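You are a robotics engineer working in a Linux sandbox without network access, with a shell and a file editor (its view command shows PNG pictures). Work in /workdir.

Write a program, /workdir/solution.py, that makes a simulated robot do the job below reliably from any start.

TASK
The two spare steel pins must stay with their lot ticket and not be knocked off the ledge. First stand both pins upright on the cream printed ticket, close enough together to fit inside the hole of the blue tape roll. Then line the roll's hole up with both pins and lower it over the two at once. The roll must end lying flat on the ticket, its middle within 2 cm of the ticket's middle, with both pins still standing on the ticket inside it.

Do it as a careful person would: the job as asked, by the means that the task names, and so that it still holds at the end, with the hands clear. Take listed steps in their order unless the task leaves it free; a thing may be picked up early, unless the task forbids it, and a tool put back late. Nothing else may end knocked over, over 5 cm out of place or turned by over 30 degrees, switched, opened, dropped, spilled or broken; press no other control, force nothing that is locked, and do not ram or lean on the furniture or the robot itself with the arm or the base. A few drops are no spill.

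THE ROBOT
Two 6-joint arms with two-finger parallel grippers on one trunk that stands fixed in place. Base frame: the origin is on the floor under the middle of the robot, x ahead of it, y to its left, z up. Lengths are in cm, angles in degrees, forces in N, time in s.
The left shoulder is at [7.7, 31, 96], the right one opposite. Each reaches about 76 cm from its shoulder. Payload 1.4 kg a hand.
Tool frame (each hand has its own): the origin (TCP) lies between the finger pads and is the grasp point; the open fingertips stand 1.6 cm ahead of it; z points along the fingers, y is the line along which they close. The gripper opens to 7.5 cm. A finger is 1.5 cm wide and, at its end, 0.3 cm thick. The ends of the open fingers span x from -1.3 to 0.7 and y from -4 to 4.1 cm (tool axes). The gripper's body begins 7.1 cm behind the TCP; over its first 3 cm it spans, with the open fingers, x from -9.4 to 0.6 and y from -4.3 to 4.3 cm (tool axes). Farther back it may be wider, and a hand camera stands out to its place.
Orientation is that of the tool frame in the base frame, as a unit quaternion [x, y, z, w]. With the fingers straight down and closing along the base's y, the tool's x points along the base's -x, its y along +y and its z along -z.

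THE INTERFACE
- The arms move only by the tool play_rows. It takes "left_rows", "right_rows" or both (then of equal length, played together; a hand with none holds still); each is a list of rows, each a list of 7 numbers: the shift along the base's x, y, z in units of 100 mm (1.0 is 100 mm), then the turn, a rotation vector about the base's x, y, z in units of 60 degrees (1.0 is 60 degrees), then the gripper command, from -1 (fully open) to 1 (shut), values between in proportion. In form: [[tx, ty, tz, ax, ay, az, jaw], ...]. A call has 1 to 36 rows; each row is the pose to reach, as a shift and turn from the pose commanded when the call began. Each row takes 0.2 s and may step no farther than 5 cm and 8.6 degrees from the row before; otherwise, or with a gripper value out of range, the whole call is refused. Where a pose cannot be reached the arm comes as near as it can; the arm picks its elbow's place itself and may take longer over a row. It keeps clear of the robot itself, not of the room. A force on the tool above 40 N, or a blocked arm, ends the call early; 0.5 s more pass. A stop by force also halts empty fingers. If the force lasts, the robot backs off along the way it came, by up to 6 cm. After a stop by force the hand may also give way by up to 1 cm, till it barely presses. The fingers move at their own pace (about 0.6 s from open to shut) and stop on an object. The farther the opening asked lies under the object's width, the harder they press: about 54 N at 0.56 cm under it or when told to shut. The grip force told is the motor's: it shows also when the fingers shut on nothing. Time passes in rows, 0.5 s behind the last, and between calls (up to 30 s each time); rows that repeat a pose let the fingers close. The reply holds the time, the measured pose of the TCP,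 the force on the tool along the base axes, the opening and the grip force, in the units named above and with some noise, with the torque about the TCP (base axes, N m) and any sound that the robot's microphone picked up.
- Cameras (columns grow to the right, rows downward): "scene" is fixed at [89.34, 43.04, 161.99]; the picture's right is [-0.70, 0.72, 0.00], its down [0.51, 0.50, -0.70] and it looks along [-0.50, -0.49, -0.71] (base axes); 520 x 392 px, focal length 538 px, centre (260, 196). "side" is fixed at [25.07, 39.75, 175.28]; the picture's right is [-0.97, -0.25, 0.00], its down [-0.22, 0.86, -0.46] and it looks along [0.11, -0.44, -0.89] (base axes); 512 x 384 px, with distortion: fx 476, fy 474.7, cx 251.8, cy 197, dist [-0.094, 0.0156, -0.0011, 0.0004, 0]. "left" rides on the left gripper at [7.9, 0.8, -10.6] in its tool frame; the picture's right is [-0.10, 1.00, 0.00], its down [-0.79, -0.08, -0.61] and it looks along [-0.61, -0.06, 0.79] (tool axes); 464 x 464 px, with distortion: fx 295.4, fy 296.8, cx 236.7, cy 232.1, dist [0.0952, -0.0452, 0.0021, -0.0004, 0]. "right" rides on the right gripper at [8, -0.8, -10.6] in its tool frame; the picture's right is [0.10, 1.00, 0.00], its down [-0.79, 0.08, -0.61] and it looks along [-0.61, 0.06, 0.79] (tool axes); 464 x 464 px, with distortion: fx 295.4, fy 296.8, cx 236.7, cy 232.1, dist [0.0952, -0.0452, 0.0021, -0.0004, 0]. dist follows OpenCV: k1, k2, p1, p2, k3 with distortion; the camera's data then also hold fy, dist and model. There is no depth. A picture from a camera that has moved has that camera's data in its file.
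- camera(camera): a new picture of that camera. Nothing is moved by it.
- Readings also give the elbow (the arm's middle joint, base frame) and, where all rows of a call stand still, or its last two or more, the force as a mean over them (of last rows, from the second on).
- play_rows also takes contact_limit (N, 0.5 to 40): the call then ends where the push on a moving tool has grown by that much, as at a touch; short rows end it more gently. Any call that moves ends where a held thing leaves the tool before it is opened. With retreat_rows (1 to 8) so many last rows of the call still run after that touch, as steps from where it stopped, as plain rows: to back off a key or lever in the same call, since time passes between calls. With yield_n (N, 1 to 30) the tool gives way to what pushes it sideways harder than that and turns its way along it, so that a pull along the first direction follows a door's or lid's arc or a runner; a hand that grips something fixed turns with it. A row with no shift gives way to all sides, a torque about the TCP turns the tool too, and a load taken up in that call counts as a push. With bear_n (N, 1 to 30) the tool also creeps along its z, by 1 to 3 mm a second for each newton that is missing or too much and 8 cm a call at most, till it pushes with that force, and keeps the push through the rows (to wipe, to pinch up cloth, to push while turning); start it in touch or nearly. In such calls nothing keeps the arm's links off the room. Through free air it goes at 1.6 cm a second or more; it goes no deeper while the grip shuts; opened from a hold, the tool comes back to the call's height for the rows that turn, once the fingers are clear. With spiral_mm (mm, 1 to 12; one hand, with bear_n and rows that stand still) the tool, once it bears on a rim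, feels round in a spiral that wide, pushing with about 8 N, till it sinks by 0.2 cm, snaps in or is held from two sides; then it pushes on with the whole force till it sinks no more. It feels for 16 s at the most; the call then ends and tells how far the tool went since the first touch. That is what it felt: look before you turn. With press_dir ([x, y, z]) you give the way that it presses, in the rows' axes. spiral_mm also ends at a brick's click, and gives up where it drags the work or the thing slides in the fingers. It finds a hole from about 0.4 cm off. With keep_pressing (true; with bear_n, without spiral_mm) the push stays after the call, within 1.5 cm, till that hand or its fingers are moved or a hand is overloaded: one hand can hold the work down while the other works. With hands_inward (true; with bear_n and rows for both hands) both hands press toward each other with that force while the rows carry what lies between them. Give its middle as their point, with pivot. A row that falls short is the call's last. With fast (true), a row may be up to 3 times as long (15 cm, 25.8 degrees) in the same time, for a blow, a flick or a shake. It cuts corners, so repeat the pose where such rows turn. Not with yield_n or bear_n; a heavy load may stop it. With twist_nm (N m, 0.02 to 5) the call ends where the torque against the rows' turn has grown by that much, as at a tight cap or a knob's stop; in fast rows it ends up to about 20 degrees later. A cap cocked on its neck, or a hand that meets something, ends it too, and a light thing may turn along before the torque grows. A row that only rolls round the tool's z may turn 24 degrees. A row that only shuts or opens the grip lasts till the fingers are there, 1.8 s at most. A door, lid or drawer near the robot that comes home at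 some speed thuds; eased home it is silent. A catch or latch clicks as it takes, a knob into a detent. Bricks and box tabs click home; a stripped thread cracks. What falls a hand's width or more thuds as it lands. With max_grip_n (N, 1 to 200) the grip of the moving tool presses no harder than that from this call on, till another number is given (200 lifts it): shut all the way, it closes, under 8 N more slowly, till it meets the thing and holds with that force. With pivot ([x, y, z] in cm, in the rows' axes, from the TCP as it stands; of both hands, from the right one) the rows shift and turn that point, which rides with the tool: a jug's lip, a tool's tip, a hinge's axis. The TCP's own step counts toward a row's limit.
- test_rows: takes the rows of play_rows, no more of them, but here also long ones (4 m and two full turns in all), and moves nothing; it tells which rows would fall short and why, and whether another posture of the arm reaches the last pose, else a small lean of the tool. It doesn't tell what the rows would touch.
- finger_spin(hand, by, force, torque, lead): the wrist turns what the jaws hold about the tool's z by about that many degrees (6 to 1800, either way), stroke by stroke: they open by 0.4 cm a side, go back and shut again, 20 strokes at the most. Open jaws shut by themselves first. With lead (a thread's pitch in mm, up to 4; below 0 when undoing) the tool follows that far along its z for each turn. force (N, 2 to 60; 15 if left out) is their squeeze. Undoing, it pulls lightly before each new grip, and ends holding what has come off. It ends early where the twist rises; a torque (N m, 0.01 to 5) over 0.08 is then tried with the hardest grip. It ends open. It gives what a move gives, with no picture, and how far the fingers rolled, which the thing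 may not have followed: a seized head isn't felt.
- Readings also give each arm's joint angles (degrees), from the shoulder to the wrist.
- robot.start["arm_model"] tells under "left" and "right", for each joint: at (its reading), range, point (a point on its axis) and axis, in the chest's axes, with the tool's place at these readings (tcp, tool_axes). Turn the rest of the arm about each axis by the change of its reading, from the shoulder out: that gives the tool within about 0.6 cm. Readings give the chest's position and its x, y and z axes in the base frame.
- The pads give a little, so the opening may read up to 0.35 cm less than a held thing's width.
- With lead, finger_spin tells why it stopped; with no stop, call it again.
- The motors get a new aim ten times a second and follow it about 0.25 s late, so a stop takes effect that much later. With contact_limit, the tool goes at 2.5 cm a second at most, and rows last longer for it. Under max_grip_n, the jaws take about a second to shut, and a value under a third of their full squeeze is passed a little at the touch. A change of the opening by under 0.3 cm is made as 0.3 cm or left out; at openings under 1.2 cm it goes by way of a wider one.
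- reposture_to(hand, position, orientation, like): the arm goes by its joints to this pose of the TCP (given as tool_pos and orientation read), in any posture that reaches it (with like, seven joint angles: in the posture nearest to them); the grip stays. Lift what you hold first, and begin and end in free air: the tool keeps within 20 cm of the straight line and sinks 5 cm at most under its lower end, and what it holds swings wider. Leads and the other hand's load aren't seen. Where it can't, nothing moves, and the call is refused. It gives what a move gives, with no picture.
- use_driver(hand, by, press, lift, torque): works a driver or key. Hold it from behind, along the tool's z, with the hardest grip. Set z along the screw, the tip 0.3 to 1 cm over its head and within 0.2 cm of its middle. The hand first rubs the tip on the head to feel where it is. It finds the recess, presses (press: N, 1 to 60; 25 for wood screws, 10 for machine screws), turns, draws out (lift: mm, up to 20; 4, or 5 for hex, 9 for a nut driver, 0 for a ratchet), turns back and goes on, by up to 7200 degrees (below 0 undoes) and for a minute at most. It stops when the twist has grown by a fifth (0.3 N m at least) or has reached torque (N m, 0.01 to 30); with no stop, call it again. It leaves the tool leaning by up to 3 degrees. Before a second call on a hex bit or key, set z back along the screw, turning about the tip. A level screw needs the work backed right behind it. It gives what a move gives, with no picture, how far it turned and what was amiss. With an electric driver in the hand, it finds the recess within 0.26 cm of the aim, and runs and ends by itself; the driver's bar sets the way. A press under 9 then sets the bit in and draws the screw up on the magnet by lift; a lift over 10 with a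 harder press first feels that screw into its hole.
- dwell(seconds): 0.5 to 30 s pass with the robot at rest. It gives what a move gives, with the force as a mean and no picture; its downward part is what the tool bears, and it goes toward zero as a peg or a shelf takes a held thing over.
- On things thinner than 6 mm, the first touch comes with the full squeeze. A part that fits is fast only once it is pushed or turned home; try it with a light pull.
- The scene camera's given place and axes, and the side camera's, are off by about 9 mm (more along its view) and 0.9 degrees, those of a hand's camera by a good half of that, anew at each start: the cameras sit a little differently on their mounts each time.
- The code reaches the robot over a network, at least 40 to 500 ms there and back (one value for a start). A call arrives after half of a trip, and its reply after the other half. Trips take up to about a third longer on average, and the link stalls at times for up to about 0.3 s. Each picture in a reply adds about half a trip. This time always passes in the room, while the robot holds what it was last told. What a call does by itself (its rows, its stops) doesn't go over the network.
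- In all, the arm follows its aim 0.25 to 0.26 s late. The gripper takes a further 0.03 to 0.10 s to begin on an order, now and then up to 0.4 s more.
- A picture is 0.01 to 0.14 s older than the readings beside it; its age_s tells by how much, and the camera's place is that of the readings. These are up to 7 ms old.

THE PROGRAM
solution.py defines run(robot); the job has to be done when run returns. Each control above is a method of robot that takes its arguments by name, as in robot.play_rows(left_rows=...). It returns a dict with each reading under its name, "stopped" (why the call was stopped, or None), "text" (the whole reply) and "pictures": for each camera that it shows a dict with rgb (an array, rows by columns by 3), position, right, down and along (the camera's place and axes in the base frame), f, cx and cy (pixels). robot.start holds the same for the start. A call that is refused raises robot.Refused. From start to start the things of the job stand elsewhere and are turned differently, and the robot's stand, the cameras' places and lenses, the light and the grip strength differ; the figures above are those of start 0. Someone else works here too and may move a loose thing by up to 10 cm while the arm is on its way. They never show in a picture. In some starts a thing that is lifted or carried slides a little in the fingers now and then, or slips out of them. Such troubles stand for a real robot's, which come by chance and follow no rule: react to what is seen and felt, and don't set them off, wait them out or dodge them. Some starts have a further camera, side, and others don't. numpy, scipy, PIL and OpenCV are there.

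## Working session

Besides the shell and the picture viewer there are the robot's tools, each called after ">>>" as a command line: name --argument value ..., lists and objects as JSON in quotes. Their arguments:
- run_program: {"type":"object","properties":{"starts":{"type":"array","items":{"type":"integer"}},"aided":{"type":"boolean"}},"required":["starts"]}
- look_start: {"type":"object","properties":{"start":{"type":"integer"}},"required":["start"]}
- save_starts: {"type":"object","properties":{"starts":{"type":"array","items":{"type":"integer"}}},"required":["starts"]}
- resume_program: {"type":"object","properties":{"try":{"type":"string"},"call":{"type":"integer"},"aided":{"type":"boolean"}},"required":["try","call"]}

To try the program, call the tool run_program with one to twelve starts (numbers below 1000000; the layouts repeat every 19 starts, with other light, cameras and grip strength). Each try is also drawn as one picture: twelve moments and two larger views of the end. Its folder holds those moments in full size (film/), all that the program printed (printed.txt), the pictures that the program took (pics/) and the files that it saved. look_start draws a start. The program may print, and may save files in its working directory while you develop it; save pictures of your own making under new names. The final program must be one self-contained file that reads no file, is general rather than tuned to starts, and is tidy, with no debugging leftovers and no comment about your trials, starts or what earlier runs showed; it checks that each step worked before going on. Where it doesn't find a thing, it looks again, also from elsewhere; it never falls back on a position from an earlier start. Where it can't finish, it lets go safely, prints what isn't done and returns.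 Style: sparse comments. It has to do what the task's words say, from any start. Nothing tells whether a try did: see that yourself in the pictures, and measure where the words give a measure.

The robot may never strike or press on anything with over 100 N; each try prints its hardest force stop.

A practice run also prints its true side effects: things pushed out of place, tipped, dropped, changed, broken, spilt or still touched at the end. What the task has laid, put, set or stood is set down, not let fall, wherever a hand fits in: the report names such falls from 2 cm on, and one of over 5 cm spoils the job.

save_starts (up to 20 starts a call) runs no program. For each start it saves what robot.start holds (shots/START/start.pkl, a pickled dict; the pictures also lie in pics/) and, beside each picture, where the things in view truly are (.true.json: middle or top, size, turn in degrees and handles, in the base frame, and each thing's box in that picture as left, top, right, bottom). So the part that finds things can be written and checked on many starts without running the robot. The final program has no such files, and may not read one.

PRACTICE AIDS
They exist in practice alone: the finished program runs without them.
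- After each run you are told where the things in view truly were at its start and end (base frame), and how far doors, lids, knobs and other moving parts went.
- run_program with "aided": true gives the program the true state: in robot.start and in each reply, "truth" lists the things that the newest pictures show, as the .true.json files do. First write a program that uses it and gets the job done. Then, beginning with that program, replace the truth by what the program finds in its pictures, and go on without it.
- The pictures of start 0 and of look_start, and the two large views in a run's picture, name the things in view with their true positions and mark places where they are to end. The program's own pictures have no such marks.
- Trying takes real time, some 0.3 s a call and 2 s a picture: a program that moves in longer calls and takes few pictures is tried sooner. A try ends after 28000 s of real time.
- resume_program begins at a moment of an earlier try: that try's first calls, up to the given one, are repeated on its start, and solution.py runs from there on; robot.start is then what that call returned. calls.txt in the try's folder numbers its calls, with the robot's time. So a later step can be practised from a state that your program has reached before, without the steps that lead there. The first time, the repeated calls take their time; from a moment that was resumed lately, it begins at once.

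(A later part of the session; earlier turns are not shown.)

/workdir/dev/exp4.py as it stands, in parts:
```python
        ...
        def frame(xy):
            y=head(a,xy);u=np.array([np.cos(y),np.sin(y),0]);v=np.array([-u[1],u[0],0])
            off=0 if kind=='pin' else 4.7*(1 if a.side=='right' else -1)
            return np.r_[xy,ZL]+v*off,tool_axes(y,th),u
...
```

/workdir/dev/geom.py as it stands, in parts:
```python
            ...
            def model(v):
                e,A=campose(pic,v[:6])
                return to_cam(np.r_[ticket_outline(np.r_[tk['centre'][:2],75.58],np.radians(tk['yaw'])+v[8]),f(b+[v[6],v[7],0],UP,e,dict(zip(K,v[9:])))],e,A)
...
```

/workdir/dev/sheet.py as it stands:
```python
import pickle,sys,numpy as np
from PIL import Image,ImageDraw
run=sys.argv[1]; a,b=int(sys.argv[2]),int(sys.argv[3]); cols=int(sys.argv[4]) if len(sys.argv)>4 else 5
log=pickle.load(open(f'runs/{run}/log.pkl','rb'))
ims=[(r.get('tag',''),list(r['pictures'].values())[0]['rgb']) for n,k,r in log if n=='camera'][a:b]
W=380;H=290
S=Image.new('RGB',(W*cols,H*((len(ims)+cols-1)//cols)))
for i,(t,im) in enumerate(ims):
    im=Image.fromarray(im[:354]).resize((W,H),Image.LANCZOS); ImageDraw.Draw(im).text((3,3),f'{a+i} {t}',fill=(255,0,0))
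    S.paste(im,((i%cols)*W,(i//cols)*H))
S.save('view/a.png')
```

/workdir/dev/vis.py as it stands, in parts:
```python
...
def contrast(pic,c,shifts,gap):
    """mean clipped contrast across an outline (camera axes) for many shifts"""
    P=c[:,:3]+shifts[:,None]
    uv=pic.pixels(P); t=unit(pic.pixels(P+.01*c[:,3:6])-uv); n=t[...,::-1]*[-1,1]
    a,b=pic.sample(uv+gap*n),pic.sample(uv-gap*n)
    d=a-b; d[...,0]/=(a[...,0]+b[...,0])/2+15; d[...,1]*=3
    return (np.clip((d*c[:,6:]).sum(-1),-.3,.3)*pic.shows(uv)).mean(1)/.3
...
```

View /workdir/view/a.png

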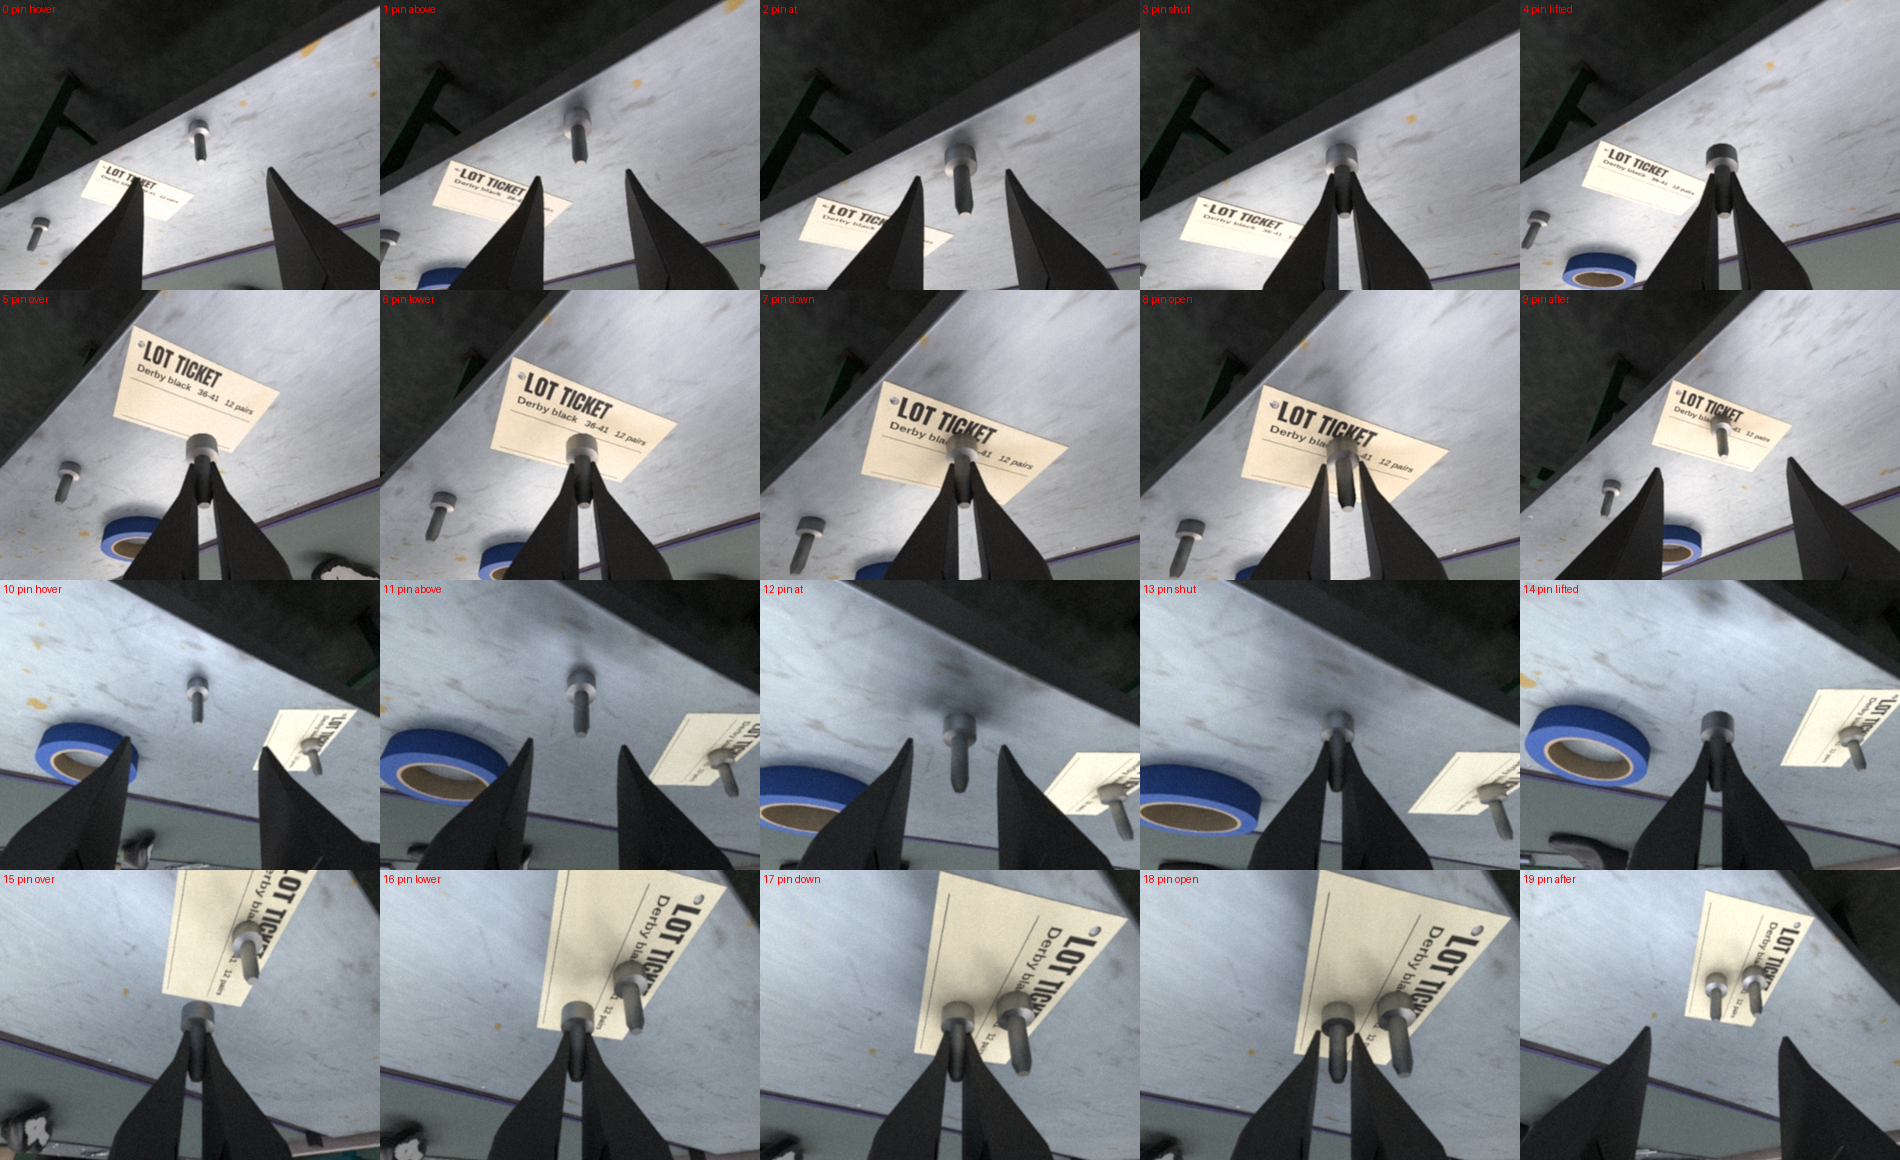

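View /workdir/view/scene_a.png

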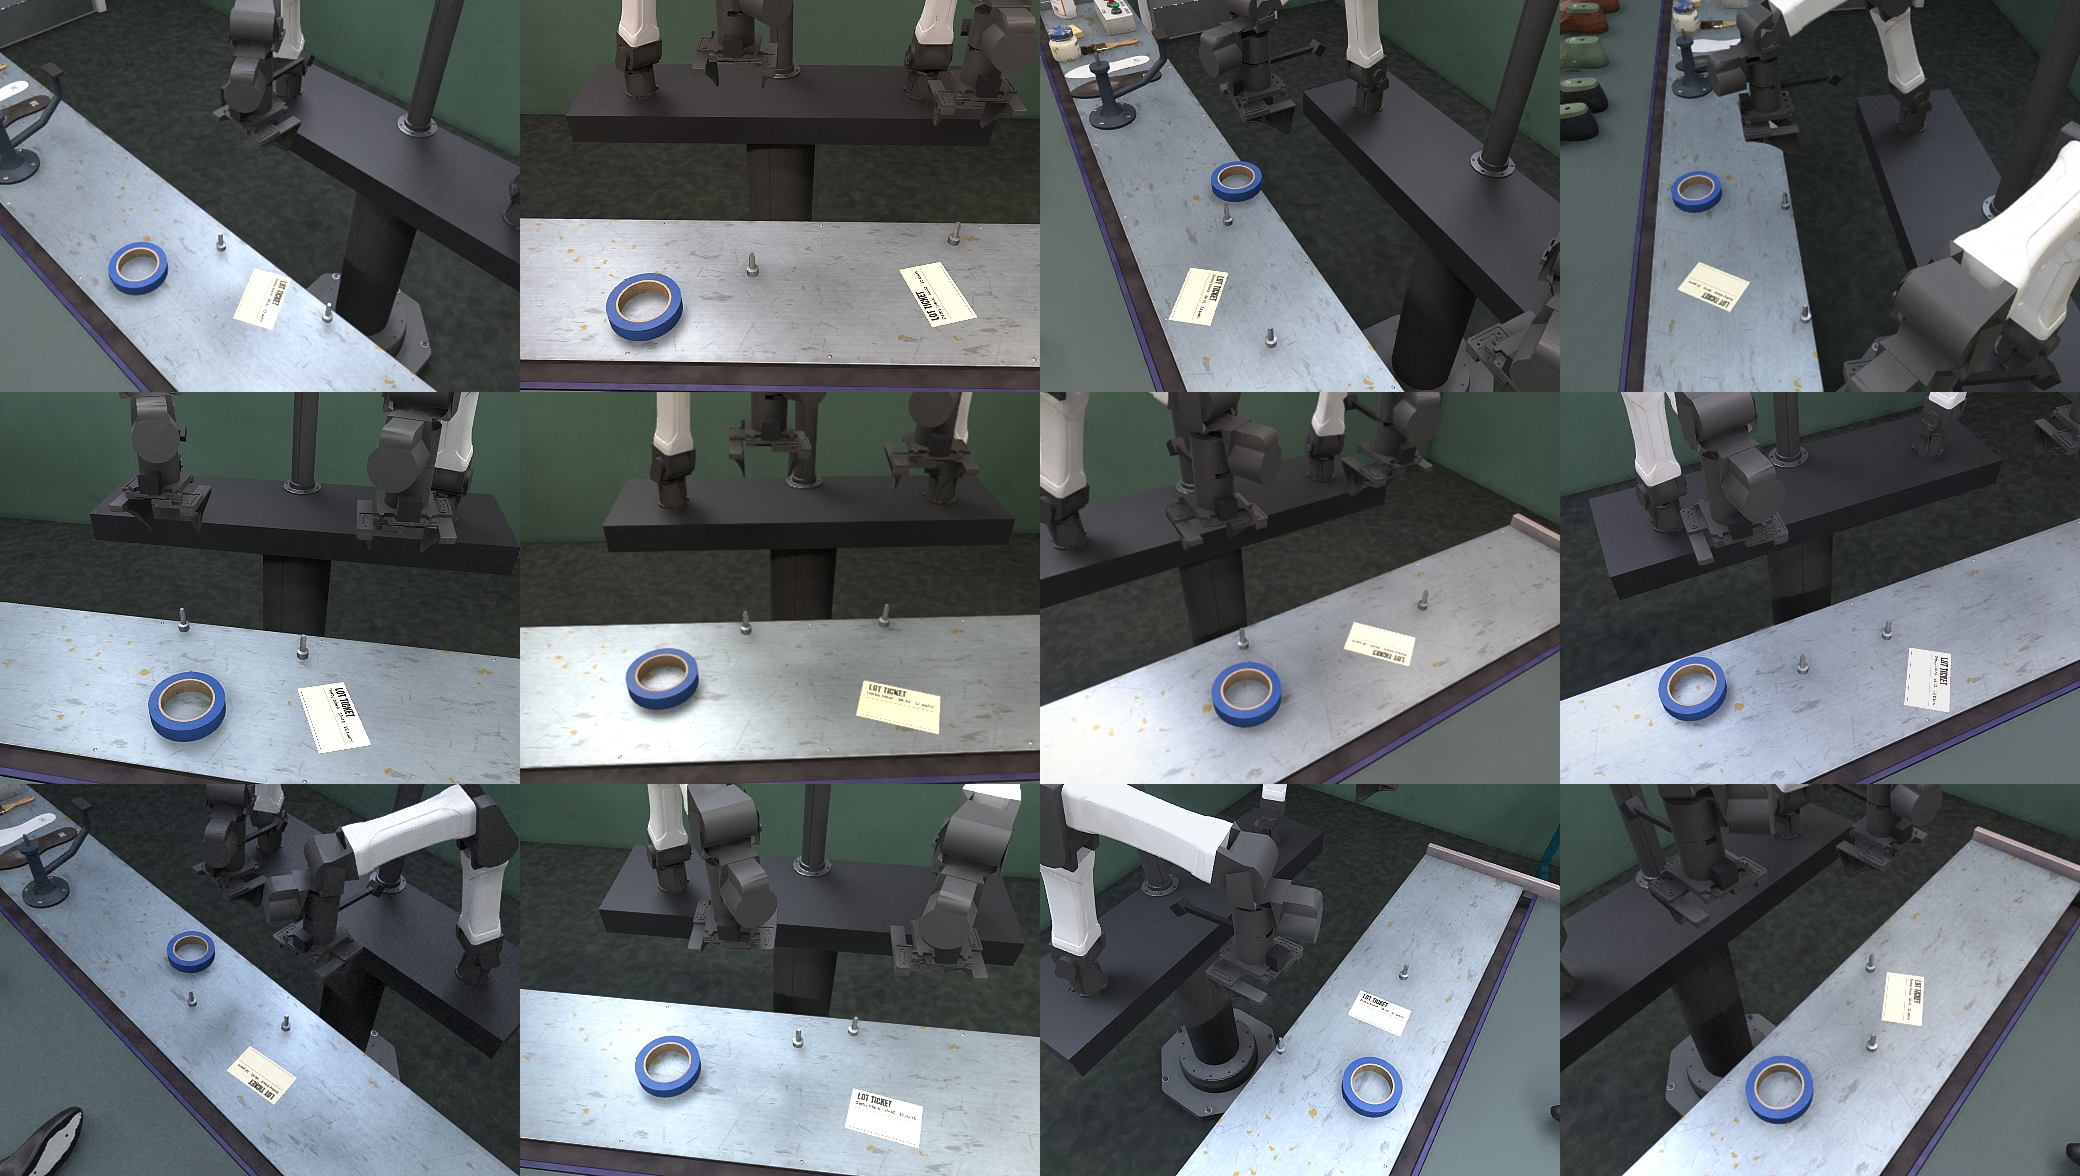

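View /workdir/view/pins.png

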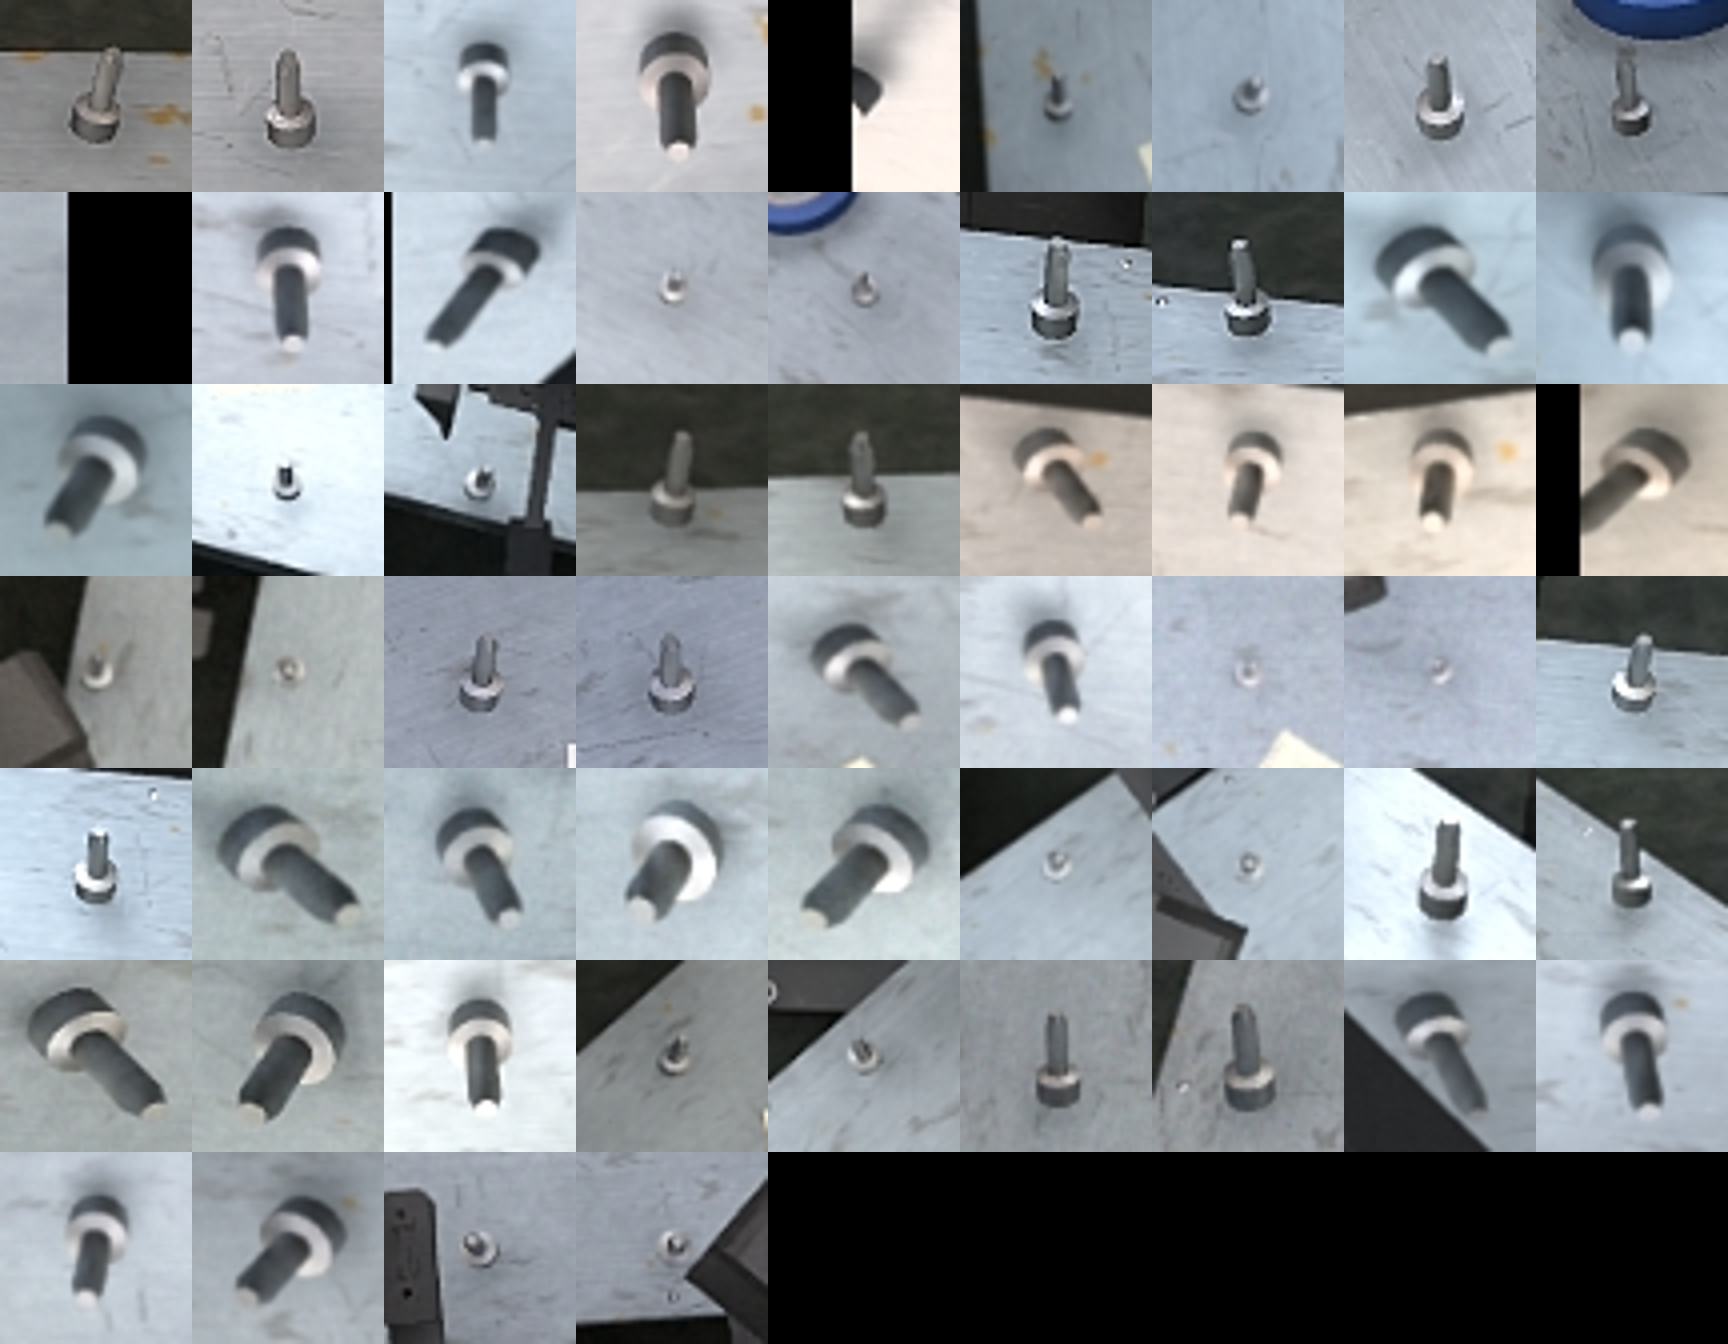

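```bash
cd /workdir && python dev/sheet.py 005_start1 21 41 && python - <<'E'
import json,numpy as np
for i in range(19):
    T=json.load(open(f'shots/{i}/pics/000_scene.true.json'))['things']
    s=''
    for n in ('ticket','pin','tape'):
        for t in T:
            if n in t['name']:
                c=np.array(t['centre'][:2]); s+=' %s(%4.0f,%4.0f) L%2.0f R%2.0f'%(n[:3],*c,np.linalg.norm(c-[6,30]),np.linalg.norm(c-[6,-30]))
    print('%2d'%i,s)
E
```

```text
 0  tic(  48,   3) L50 R53 pin(  43,  14) L40 R58 pin(  46, -12) L58 R43 tap(  61, -19) L74 R56
 1  tic(  53,  26) L47 R73 pin(  41,  31) L35 R70 pin(  49,  -4) L55 R50 tap(  57, -20) L72 R52
 2  tic(  58,  -4) L62 R58 pin(  51,  11) L49 R61 pin(  46, -19) L64 R42 tap(  40, -30) L69 R34
 3  tic(  54,   2) L56 R57 pin(  37,  12) L36 R52 pin(  38, -18) L57 R34 tap(  57, -25) L75 R51
 4  tic(  54,  11) L51 R63 pin(  42,   5) L43 R50 pin(  38, -17) L57 R35 tap(  56, -10) L64 R54
 5  tic(  58,  10) L55 R65 pin(  38,  12) L37 R52 pin(  39, -14) L55 R37 tap(  51, -27) L73 R45
 6  tic(  52,  14) L49 R64 pin(  49,  27) L43 R72 pin(  40,  -9) L52 R40 tap(  51, -13) L63 R48
 7  tic(  53,   2) L55 R57 pin(  42,   0) L47 R47 pin(  42, -17) L60 R39 tap(  39, -36) L74 R33
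 8  tic(  50,  13) L47 R62 pin(  38,   8) L39 R50 pin(  49, -10) L59 R47 tap(  40, -22) L62 R35
 9  tic(  51,  16) L47 R64 pin(  34,  11) L34 R50 pin(  38,   1) L43 R44 tap(  46, -22) L66 R41
10  tic(  55,   2) L56 R59 pin(  56,  15) L52 R67 pin(  42, -17) L60 R39 tap(  62, -15) L71 R58
11  tic(  51,  13) L48 R62 pin(  42,  15) L39 R57 pin(  52,   0) L55 R55 tap(  46, -17) L61 R42
12  tic(  55,  17) L51 R68 pin(  41,  16) L38 R58 pin(  39, -19) L59 R35 tap(  57, -19) L71 R52
13  tic(  50,   5) L50 R56 pin(  58,   6) L57 R63 pin(  45, -19) L62 R41 tap(  51, -38) L81 R46
14  tic(  42,  12) L40 R55 pin(  57,  17) L53 R69 pin(  39,  -7) L50 R40 tap(  46, -27) L70 R40
15  tic(  46,   3) L48 R52 pin(  39,  20) L34 R59 pin(  42, -17) L59 R38 tap(  55, -20) L70 R50
16  tic(  55,  28) L49 R76 pin(  51,  38) L45 R81 pin(  40,   2) L45 R47 tap(  56, -15) L67 R52
17  tic(  60,  13) L57 R70 pin(  45,  16) L41 R60 pin(  40,   3) L44 R47 tap(  54,  -7) L61 R53
18  tic(  49,  18) L44 R64 pin(  35,  14) L33 R52 pin(  34,   1) L40 R42 tap(  46, -15) L60 R43
```

View /workdir/view/a.png

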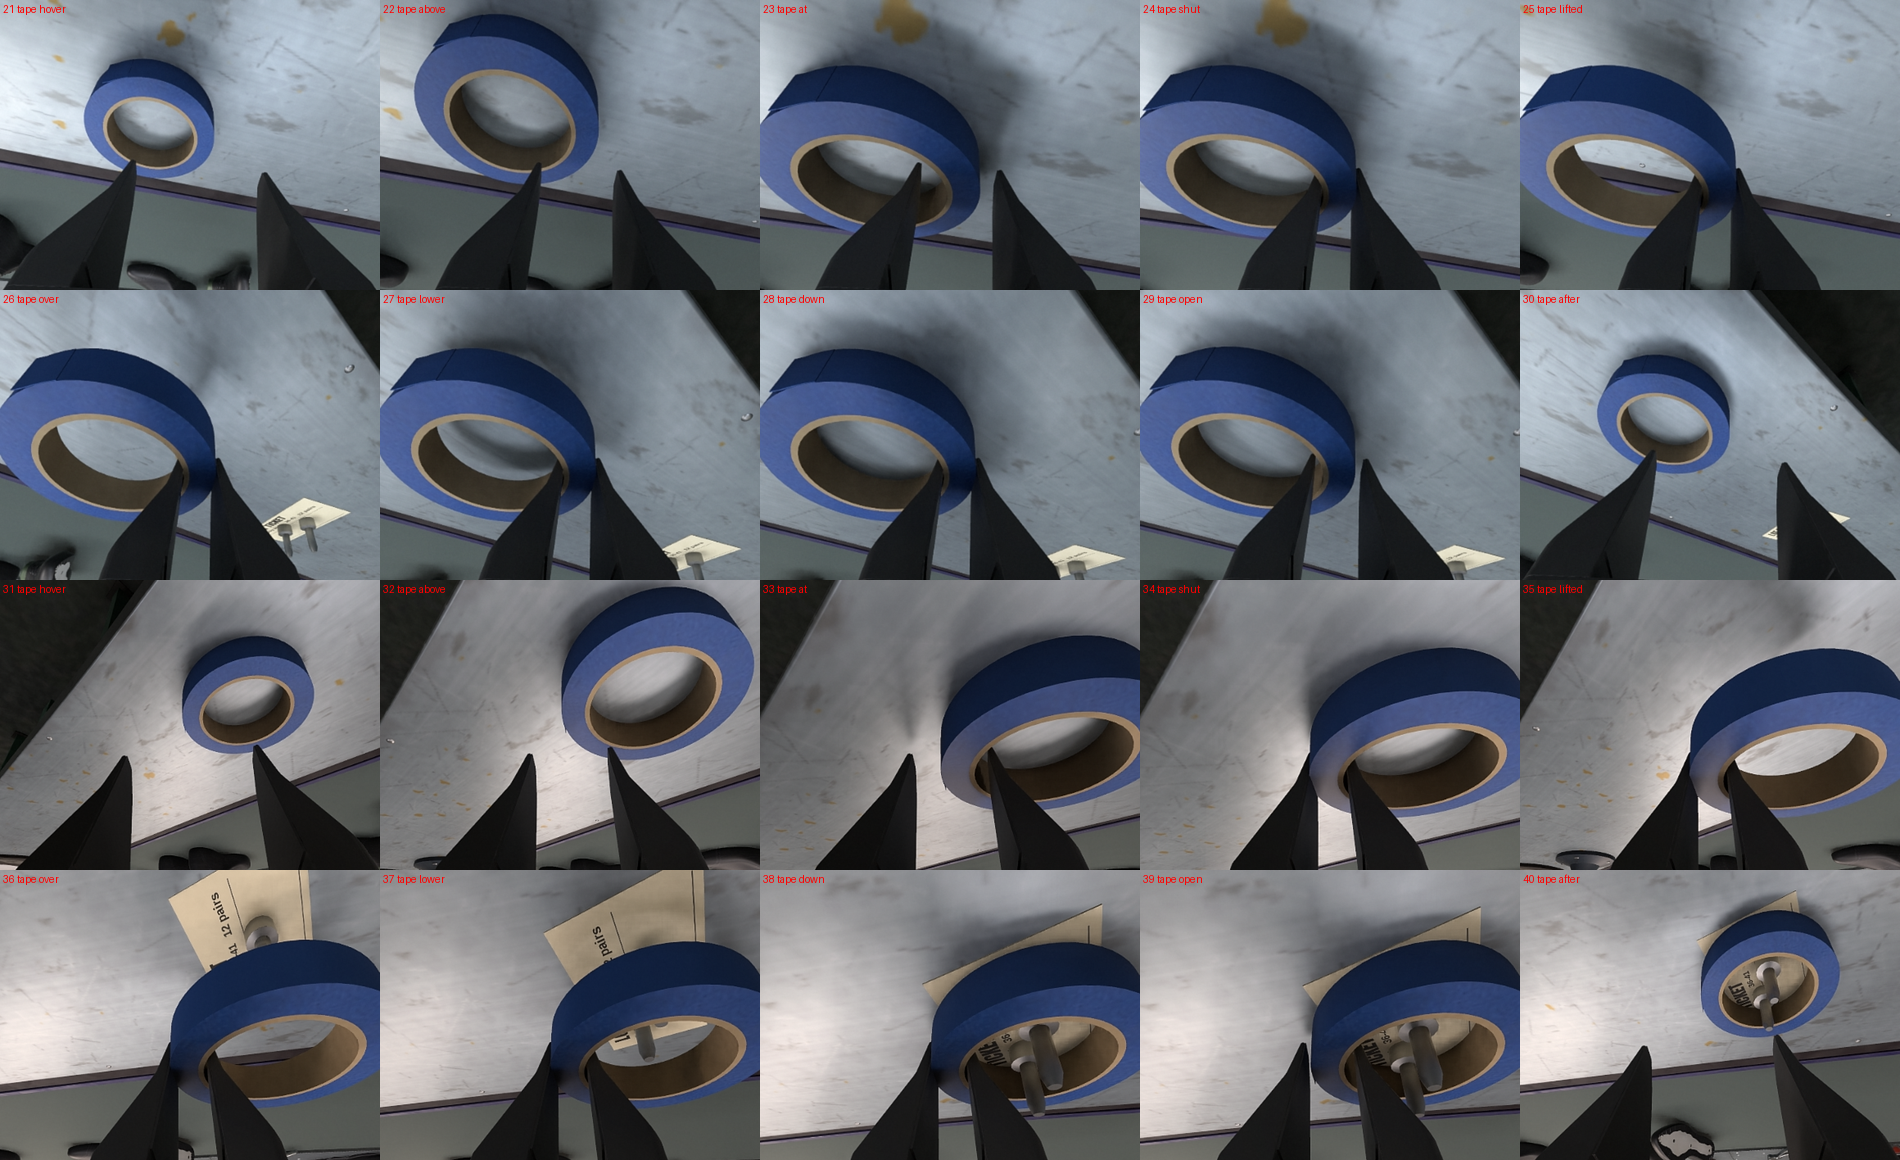

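```bash
mkdir -p /workdir/src && cd /workdir && cat > src/a_head.py <<'E'
"""Stand two pins on their lot ticket, then lower the tape roll over both.

Lengths are in cm and angles in radians. Heights count from the top of the ledge.
"""
import cv2
import numpy as np
from numpy.linalg import norm
from scipy.ndimage import maximum_filter
from scipy.spatial.transform import Rotation

UP = np.array([0., 0., 1.])
DEG = np.pi / 180

HEAD_R, HEAD_H, NECK_H = .973, 1.2, 1.31
SHANK_R, SHOULDER_H, TIP_R, PIN_H = .477, 3.96, .287, 4.49
ROLL_R, CORE_R, HOLE_R, ROLL_H = 5.6, 4.1, 3.8, 2.5
TICKET_HALF = np.array([6., 3.75])
WORK_HEIGHT = 75.5  # first guess only: each camera measures the ledge's height

# What lies to the right of an outline, compared with its left: (brightness, warmth).
BRIGHT, DARK, WARM, COLD, ANY = (1, 0), (-1, 0), (0, 1), (0, -1), (0, 0)


def rotation(vector):
    return cv2.Rodrigues(np.array(vector, float))[0]


def rotvec(matrix):
    return Rotation.from_matrix(matrix).as_rotvec()


def unit(v):
    return v / np.maximum(norm(v, axis=-1, keepdims=True), 1e-9)


def heading(angle):
    return np.array([np.cos(angle), np.sin(angle)])


def bearing(v):
    return np.arctan2(v[1], v[0])


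def grid(*axes):
    return np.stack(np.meshgrid(*axes, indexing='ij'), -1)


def circle(radius, height, angles):
    return np.c_[radius * np.cos(angles), radius * np.sin(angles), np.full(len(angles), height)]


# An outline is an array of rows: point (3), tangent (3), contrast (2).

def line(a, b, count, contrast):
    a, b = np.array(a, float), np.array(b, float)
    share = (np.arange(count) + .5)[:, None] / count
    return np.c_[a + share * (b - a), np.tile([*unit(b - a), *contrast], (count, 1))]


def arc(radius, height, first, last, count, contrast):
    angles = (first + (last - first) * (np.arange(count) + .5) / count) * DEG
    return np.c_[circle(radius, height, angles), circle(1, 0, angles + np.pi / 2),
                 np.tile(contrast, (count, 1))]


def flanks(low, high, count, contrast, eye):
    """Silhouette of a cone between two (radius, height) rings, seen from (radius, height)."""
    slope = (high[0] - low[0]) / (high[1] - low[1])
    c = np.clip((low[0] + slope * (eye[1] - low[1])) / eye[0], -.9, .9)
    s = np.sqrt(1 - c * c)
    a, b = (np.array([r * c, r * s, h]) for r, h in (low, high))
    return np.r_[line(a, b, count, contrast), line(b * [1, -1, 1], a * [1, -1, 1], count, contrast)]


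def facing(base, axis, eye):
    """Axes of a round thing with x toward the eye, and the eye's (radius, height) in them."""
    height = (eye - base) @ axis
    out = eye - base - height * axis
    return np.array([unit(out), np.cross(axis, unit(out)), axis]), (norm(out) + 1e-6, height)


def moved(outline, axes, shift):
    return np.c_[outline[:, :3] @ axes + shift, outline[:, 3:6] @ axes, outline[:, 6:]]


def pin_outline(base, axis, eye):
    axes, view = facing(base, axis, eye)
    return moved(np.r_[
        arc(HEAD_R, 0, -80, 80, 12, BRIGHT),
        flanks((HEAD_R, 0), (HEAD_R, HEAD_H), 5, BRIGHT, view),
        arc(HEAD_R, HEAD_H, -80, 80, 12, DARK),
        arc(HEAD_R, HEAD_H, 95, 135, 3, ANY),
        arc(HEAD_R, HEAD_H, -135, -95, 3, ANY),
        arc(SHANK_R, NECK_H, -70, 70, 6, BRIGHT),
        flanks((SHANK_R, NECK_H + .1), (SHANK_R, SHOULDER_H), 12, BRIGHT, view),
        flanks((SHANK_R, SHOULDER_H), (TIP_R, PIN_H), 2, BRIGHT, view),
        arc(TIP_R, PIN_H, -60, 60, 4, DARK),
        arc(TIP_R, PIN_H, 120, 240, 4, ANY)], axes, base)


def roll_outline(base, axis, eye):
    axes, view = facing(base, axis, eye)
    side = np.arccos(min(ROLL_R / view[0], .95)) / DEG
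    return moved(np.r_[
        arc(ROLL_R, 0, 3 - side, side - 3, 30, WARM),
        arc(ROLL_R, ROLL_H, side + 3, 357 - side, 40, WARM),
        arc(ROLL_R, ROLL_H, 5 - side, side - 5, 20, DARK),
        arc(CORE_R, ROLL_H, 0, 360, 60, COLD),
        flanks((ROLL_R, .1), (ROLL_R, ROLL_H - .1), 4, WARM, view)], axes, base)


def ticket_outline(middle, turn):
    corners = np.c_[TICKET_HALF * [[1, -1], [1, 1], [-1, 1], [-1, -1]], np.zeros(4)]
    sides = [line(corners[i - 1], corners[i], 18 if i % 2 else 28, COLD) for i in range(4)]
    return moved(np.vstack(sides), rotation(turn * UP).T, middle)


def finger_outline(width):
    """Both fingers as the hand camera sees them, in the tool frame."""
    corners = np.array([(.5, 2.07, -4.3), (.5, .75, -1.15), (.5, .267, 1.55), (.5, .024, 1.55),
                        (-.61, .024, 1.67), (-2.06, .024, 0), (-3.43, .024, -2.2)])
    corners[:, 1] += width / 2
    one = np.vstack([line(a, b, count, BRIGHT)
                     for a, b, count in zip(corners, corners[1:], (8, 12, 3, 3, 8, 8))])
    return np.r_[one, one * [1, -1, 1, -1, 1, -1, 1, 1]]


def finger_solids(width):
    """Convex pieces of the fingers, in the tool frame."""
    tip = [(.5, .25, 1.55), (-.7, .25, 1.55)]
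    waist = [(.5, .65, -1.4), (-3.4, .6, -1.4)]
    root = [(.5, 2.4, -5.8), (-9, 2.4, -5.8)]
    return [(np.r_[part, part * [1, 0, 1]] + [0, width / 2, 0]) * [1, side, 1]
            for part in (np.array(tip + waist), np.array(waist + root)) for side in (1, -1)]


def round_solids(kind, base, axis, eye):
    """Convex pieces of a pin or of the roll."""
    angles = np.linspace(0, 2 * np.pi, 19)
    if kind == 'roll':
        parts = [np.vstack([circle(r, h, angles[i:i + 2]) for r in (HOLE_R, ROLL_R) for h in (0, ROLL_H)])
                 for i in range(18)]
    else:
        parts = [np.r_[circle(r, 0, angles), circle(r, h, angles)]
                 for r, h in ((HEAD_R, HEAD_H), (SHANK_R, PIN_H))]
    axes = facing(base, axis, eye)[0]
    return [part @ axes + base for part in parts]
E
cat > src/b_pic.py <<'E'


class Picture:
    """A camera picture; points are given in the camera's own axes."""

    def __init__(self, shot):
        rgb = cv2.GaussianBlur(shot['rgb'].astype(np.float32), (0, 0), .7)
        warmth = (rgb[..., 0] - rgb[..., 2]) / (rgb[..., 0] + rgb[..., 2] + 20)
        self.image = np.dstack([rgb.mean(2), warmth])
        self.hidden = np.zeros(rgb.shape[:2], np.uint8)
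        self.size = np.array(rgb.shape[1::-1])
        self.focal = np.array([shot['f'], shot.get('fy', shot['f'])])
        self.centre = np.array([shot['cx'], shot['cy']])
        self.lens = np.zeros(5) if shot.get('dist') is None else shot['dist']

    def pixels(self, points):
        depth = np.maximum(points[..., 2], .5)
        x, y = points[..., 0] / depth, points[..., 1] / depth
        r2 = np.minimum(x * x + y * y, 1.6)
        k1, k2, p1, p2, k3 = self.lens
        k = 1 + r2 * (k1 + r2 * (k2 + r2 * k3))
        return np.stack([x * k + 2 * p1 * x * y + p2 * (r2 + 2 * x * x),
                         y * k + p1 * (r2 + 2 * y * y) + 2 * p2 * x * y], -1) * self.focal + self.centre

    def sample(self, pixels):
        flat = pixels.reshape(len(pixels), -1, 2).astype(np.float32)
        values = cv2.remap(self.image, flat, None, cv2.INTER_LINEAR, borderMode=cv2.BORDER_REPLICATE)
        return values.reshape(pixels.shape)

    def shows(self, pixels):
        cell = np.clip(np.round(pixels), 0, self.size - 1).astype(int)
        inside = ((pixels > 2) & (pixels < self.size - 3)).all(-1)
        return inside & (self.hidden[cell[..., 1], cell[..., 0]] == 0)

    def hide(self, solids):
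        for solid in solids:
            hull = cv2.convexHull(np.clip(self.pixels(solid), -5000, 5000).round().astype(np.int32))
            cv2.fillConvexPoly(self.hidden, hull, 1)
            cv2.polylines(self.hidden, [hull], True, 1, 4)

    def across(self, points, tangents):
        pixels = self.pixels(points)
        return pixels, unit(self.pixels(points + .01 * tangents) - pixels)[..., ::-1] * [-1, 1]

    def edges(self, pixels, normals, contrast, reach):
        """Offset of the likeliest edge along each normal, and a weight for it."""
        steps = np.arange(-reach - 1.5, reach + 1.6, .5)
        spots = pixels[:, None] + steps[:, None] * normals[:, None]
        along = normals[:, None, ::-1] * [1, -1]
        profile = sum(self.sample(spots + k * along) for k in (-1, 0, 1)) / 3
        change = profile[:, 4:] - profile[:, :-4]
        change[..., 0] /= profile[..., 0].mean(1, keepdims=True) + 15
        change[..., 1] *= 3
        gain = (change * contrast[:, None]).sum(-1)
        gain = np.where(contrast[:, 1:] == 0, np.maximum(gain, .6 * norm(change * [1, .5], axis=-1)), gain)
        before, here, after, steps = gain[:, :-2], gain[:, 1:-1], gain[:, 2:], steps[3:-3]
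        peaks = np.where((here >= before) & (here > after), np.maximum(here, 0), 0)
        best = np.arange(len(gain)), np.argmax(peaks * np.exp(-(steps / reach) ** 2), 1)
        bend = np.minimum(before[best] - 2 * here[best] + after[best], -1e-6)
        offsets = steps[best[1]] + .25 * np.clip((before[best] - after[best]) / bend, -1, 1)
        return offsets, np.clip((peaks[best] - .025) / .06, 0, 1)

    def best_shift(self, outline, shifts):
        """The shift of an outline that gives it the most contrast."""
        pixels, normals = self.across(outline[:, :3] + shifts[:, None], outline[:, 3:6])
        right, left = self.sample(pixels + 2 * normals), self.sample(pixels - 2 * normals)
        change = (right - left) * [1, 3]
        change[..., 0] /= (right[..., 0] + left[..., 0]) / 2 + 15
        gain = np.clip((change * outline[:, 6:]).sum(-1), -.3, .3) * self.shows(pixels)
        return shifts[np.argmax(gain.mean(1))]

    def fit(self, model, prior, spread, reaches, start=None):
        """Fit the outline model(x) to the edges.

        Returns x, its covariance, the share of the outline in view and how well that part fits.
        """
        x = np.array(prior if start is None else start, float)
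        belief = np.linalg.inv(spread)
        for reach in reaches:
            outline = model(x)
            pixels, normals = self.across(outline[:, :3], outline[:, 3:6])
            seen = self.shows(pixels)
            offsets, weights = self.edges(pixels, normals, outline[:, 6:], reach)
            slopes = np.stack([((self.pixels(model(x + d)[:, :3]) - pixels) * normals).sum(1) / 1e-4
                               for d in 1e-4 * np.eye(len(x))], 1)
            misses = offsets
            for share in (1, .6, .4, .3):
                robust = weights * seen / (1 + (misses / (share * reach)) ** 2) ** 2
                covariance = np.linalg.inv(slopes.T @ (slopes * robust[:, None]) + belief)
                step = covariance @ (slopes.T @ (robust * offsets) + belief @ (prior - x))
                misses = offsets - slopes @ step
            x = x + step
        self.last = (pixels, normals, offsets, weights, misses, seen)  # DEV
        return x, covariance, seen.mean(), (weights * seen * (abs(misses) < 1)).sum() / max(seen.sum(), 1)


CELL = .3


class TopView:
    """Coarse search for things in a picture that is laid out on the ledge's plane."""

    def __init__(self, picture, eye, axes, within):
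        self.picture, self.eye, self.axes, self.within = picture, eye, axes, within
        low = np.maximum(eye[:2] - within, [20, -65])
        high = np.maximum(np.minimum(eye[:2] + within, [80, 65]), low + 15)
        self.cells = grid(np.arange(low[0], high[0], CELL), np.arange(low[1], high[1], CELL))

    def read(self, points):
        pixels = self.picture.pixels((points - self.eye) @ self.axes.T)
        values = self.picture.sample(pixels)
        seen = self.picture.shows(pixels) & (norm(points - self.eye, axis=-1) < self.within)
        return np.log(values[..., 0] + 15), values[..., 1], seen.astype(np.float32)

    def level(self, height):
        return self.read(np.dstack([self.cells, np.full(self.cells.shape[:2], height)]))

    def peaks(self, score, least, count, apart):
        found = np.argwhere((score > least) & (score == maximum_filter(score, int(apart / CELL) | 1)))
        return sorted(map(tuple, found), key=lambda cell: -score[cell])[:count]

    def ledge(self):
        """Normal of the ledge's long edges, and their distances along it."""
        light, _, seen = self.level(0)
        rise = (np.clip(light[4:] - light[:-4], -.5, .5) * seen[4:] * seen[:-4]).ravel()
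        options = []
        for angle in np.arange(-20, 20.1, .5) * DEG:
            bins = np.clip(self.cells[2:-2] @ heading(angle) / CELL, 0, 399).astype(int).ravel()
            profile = np.bincount(bins, rise, 400)
            near = np.argmax(profile[:200])
            far = near + 50 + np.argmin(profile[near + 50:near + 150])
            options.append((profile[near] - profile[far], angle, near * CELL, far * CELL))
        _, angle, near, far = max(options)
        return heading(angle), near, far

    def rolls(self):
        _, warmth, seen = self.level(ROLL_H)
        blue = np.clip((-warmth - .17) / .08, 0, 1) * seen
        radius = norm(grid(*[np.arange(-20, 21) * CELL] * 2), axis=-1)
        shares = []
        for zone in ((radius > CORE_R) & (radius < ROLL_R), radius < HOLE_R):
            kernel = (zone / zone.sum()).astype(np.float32)
            cover, view = (cv2.filter2D(m, -1, kernel, borderType=cv2.BORDER_CONSTANT) for m in (blue, seen))
            shares.append(cover / (view + .2))
        score = shares[0] - shares[1]
        return [(score[cell], np.r_[self.cells[cell], 0]) for cell in self.peaks(score, .3, 2, 8)]

    def tickets(self):
        light, warmth, seen = self.level(0)
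        seen = cv2.erode(seen * (warmth > -.2), np.ones((5, 5), np.uint8))
        slopes = []
        for channel in (light, warmth):
            smooth = cv2.GaussianBlur(channel, (0, 0), 1.6)
            slopes.append(np.stack(np.gradient(smooth), -1) * 4)
        span = grid(*[np.arange(-25, 26) * CELL] * 2)
        turns = np.arange(0, 180, 6) * DEG
        scores = []
        for turn in turns:
            total = view = 0
            for k in (0, 1):
                normal, along = heading(turn + k * np.pi / 2), heading(turn + (1 - k) * np.pi / 2)
                lighter, warmer = (slope @ normal for slope in slopes)
                gain = np.clip(np.clip(lighter / .3, -.6, .6) + warmer / .07, -1, 1) * seen
                sides = np.maximum(1 - abs(abs(span @ normal) - TICKET_HALF[k]) / CELL, 0)
                sides = (sides * (abs(span @ along) < TICKET_HALF[1 - k])).astype(np.float32)
                sides /= 2 * sides.sum()
                total += cv2.filter2D(gain, -1, -np.sign(span @ normal) * sides, borderType=cv2.BORDER_CONSTANT)
                view += cv2.filter2D(seen, -1, sides, borderType=cv2.BORDER_CONSTANT)
            scores.append(total / (view + .3))
        score, turn = np.max(scores, 0), turns[np.argmax(scores, 0)]
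        return [(score[cell], np.r_[self.cells[cell], turn[cell]]) for cell in self.peaks(score, .2, 3, 6)]

    def pins(self):
        """A pin shows a dark head side with a light top, and a shank that stands out on both sides."""
        out = unit(self.eye[:2] - self.cells)
        across = out[..., ::-1] * [-1, 1]

        def light(a, b, height):
            spots = np.dstack([self.cells + a * out + b * across, np.full(out.shape[:2], height)])
            return self.read(spots)[0]

        side = [light(.97 * np.cos(a), .97 * np.sin(a), .55) for a in (-.6, 0, .6)]
        side = .5 * (np.mean(side, 0) + np.max(side, 0))
        front = np.min([light(1.6 * np.cos(a), 1.6 * np.sin(a), 0) for a in (-.6, 0, .6)], 0)
        beside = np.minimum(light(.3, 1.6, .4), light(.3, -1.6, .4))
        top = np.mean([light(.73 * np.cos(a), .73 * np.sin(a), 1.28) for a in (-1.2, -.4, .4, 1.2)], 0)
        shank = []
        for height in (2.2, 2.9, 3.6):
            left, right = (light(0, b, height) - light(.2, 0, height) for b in (1.05, -1.05))
            shank.append(np.maximum(np.minimum(left, right), -.5 * np.maximum(left, right)))
        cues = np.clip([front - side, beside - side, top - side, np.mean(shank, 0) + .08], 0, .45)
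        score = np.prod(cues, 0) ** .25 * self.level(1.5)[2]
        self.score = score  # DEV
        return [(score[cell], np.r_[self.cells[cell], 0]) for cell in self.peaks(score, .08, 6, 2.5)]
E
cat > dev/ev1.py <<'E'
import sys,pickle,json,time,glob,os
exec(open('src/a_head.py').read()+open('src/b_pic.py').read())
np.set_printoptions(precision=2,suppress=True,linewidth=200,floatmode='fixed',sign=' ')
ids=[int(a) for a in sys.argv[1:]] or sorted(int(d) for d in os.listdir('shots'))
for i in ids:
    s=pickle.load(open(f'shots/{i}/start.pkl','rb'))['pictures']['scene']
    T=json.load(open(f'shots/{i}/pics/000_scene.true.json'))['things']
    pic=Picture(s);eye=np.array(s['position'])-WORK_HEIGHT*UP;A=np.array([s['right'],s['down'],s['along']])
    tv=TopView(pic,eye,A,250);t=time.time()
    n,near,far=tv.ledge();t1=time.time()
    out='%2d ledge %5.1f %4.1f %4.1f |'%(i,bearing(n)/DEG,near,far-near);ts=[t1-t]
    for name,f in (('tape',tv.rolls),('ticket',tv.tickets),('pin',tv.pins)):
        t=time.time();c=f();ts.append(time.time()-t)
        tr=np.array([t['centre'][:2] for t in T if name in t['name']])
        for sc,p in c:
            if near-1<p[:2]@n<far+1:
                d=norm(tr-p[:2],axis=1).min()
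                out+=' %.2f%s'%(sc,'*' if d<4 else '(%.0f,%.0f)'%(p[0],p[1]))
        out+=' |'
    print(out)
print(ts)
E
python dev/ev1.py
```

```text
 0 ledge   0.0 39.6 30.0 | 0.72* | 0.74* | 0.45* 0.30* 0.29(61,-61) 0.28(66,-61) 0.27(39,27) 0.18(60,-15) |
 1 ledge  -0.5 33.0 30.9 | 0.68* | 0.70* 0.32(62,-26) 0.32(62,-10) | 0.35* 0.30* 0.29(64,0) 0.28(64,5) 0.27(64,8) 0.25(51,24) |
 2 ledge   1.0 37.8 29.1 | 0.79* | 0.77* | 0.44* 0.42* 0.30(58,-62) 0.28(63,-62) 0.20(44,-32) |
 3 ledge   1.0 36.9 29.7 | 0.72* | 0.77* | 0.27(43,-44) 0.24(56,3) 0.18(53,5) 0.17(37,-51) 0.16* |
 4 ledge   0.5 35.7 30.0 | 0.75* | 0.76* | 0.45* 0.43* 0.18(49,-13) 0.18(48,12) 0.17(67,-11) 0.17(67,-15) |
 5 ledge   0.0 33.6 30.3 | 0.58* | 0.76* | 0.41* 0.31* 0.28(47,-32) 0.28(64,-12) 0.22(65,-31) 0.21(59,8) |
 6 ledge  -1.0 36.3 30.0 | 0.73* | 0.74* | 0.39* 0.37* 0.26(55,13) 0.15(56,-12) |
 7 ledge   0.0 28.5 30.3 | 0.75* | 0.76* | 0.34* 0.30* 0.20(49,7) 0.19(52,5) 0.16(41,-34) 0.14(41,-38) |
 8 ledge  -1.0 28.5 31.2 | 0.67(37,-27) 0.67(37,-27) | 0.77* | 0.45(36,5) 0.45(47,-15) 0.23(50,13) 0.22(51,9) 0.18(38,-31) |
 9 ledge  -1.0 30.9 29.7 | 0.73* | 0.74* 0.37(37,-25) | 0.43* 0.33* 0.27(61,3) 0.26(61,1) 0.22(48,17) 0.20* |
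10 ledge   0.0 40.2 29.7 | 0.77* | 0.75* 0.35(46,-45) | 0.40* 0.26(64,-19) 0.25(53,4) 0.25(62,-20) 0.22(50,4) |
11 ledge   0.0 35.7 29.7 | 0.76* | 0.76* 0.39(43,-38) | 0.43* 0.40* 0.33(42,-14) 0.30(48,-21) 0.22(35,-25) |
12 ledge   1.0 38.7 29.1 | 0.73* | 0.73* | 0.45* 0.45* 0.45* 0.45* 0.32(60,-61) 0.32* |
13 ledge  -0.5 42.9 29.4 | 0.82* | 0.77* | 0.45* 0.38* 0.32(62,-61) 0.31(68,-61) |
14 ledge   1.0 36.0 29.7 | 0.75* | 0.71* | 0.41* 0.37(46,8) 0.34* 0.29(43,8) 0.17(48,-24) 0.16* |
15 ledge   0.0 35.4 30.6 | 0.72* | 0.77* 0.36(55,-23) | 0.45* 0.45* 0.45* 0.45* 0.41* 0.25(47,-2) |
16 ledge   0.0 36.6 30.3 | 0.74* | 0.75* | 0.43* 0.35* 0.28(67,-15) 0.28(67,-18) 0.21(53,27) 0.20* |
17 ledge   0.0 35.1 30.0 | 0.74* | 0.76* 0.35(62,-13) 0.33(53,-19) | 0.45* 0.44* 0.19* 0.19(56,-4) 0.18(57,10) |
18 ledge   1.0 30.9 29.4 | 0.74* | 0.77* 0.29(56,-16) | 0.43* 0.38* 0.22* 0.21(61,1) 0.17(61,-20) 0.17(42,-13) |
19 ledge  -0.5 38.1 30.9 | 0.70* | 0.76* | 0.44* 0.42* 0.29(69,-16) 0.28(69,-21) 0.23(41,-11) |
[0.0593414306640625, 0.03500533103942871, 0.6797406673431396, 0.3431379795074463]
```

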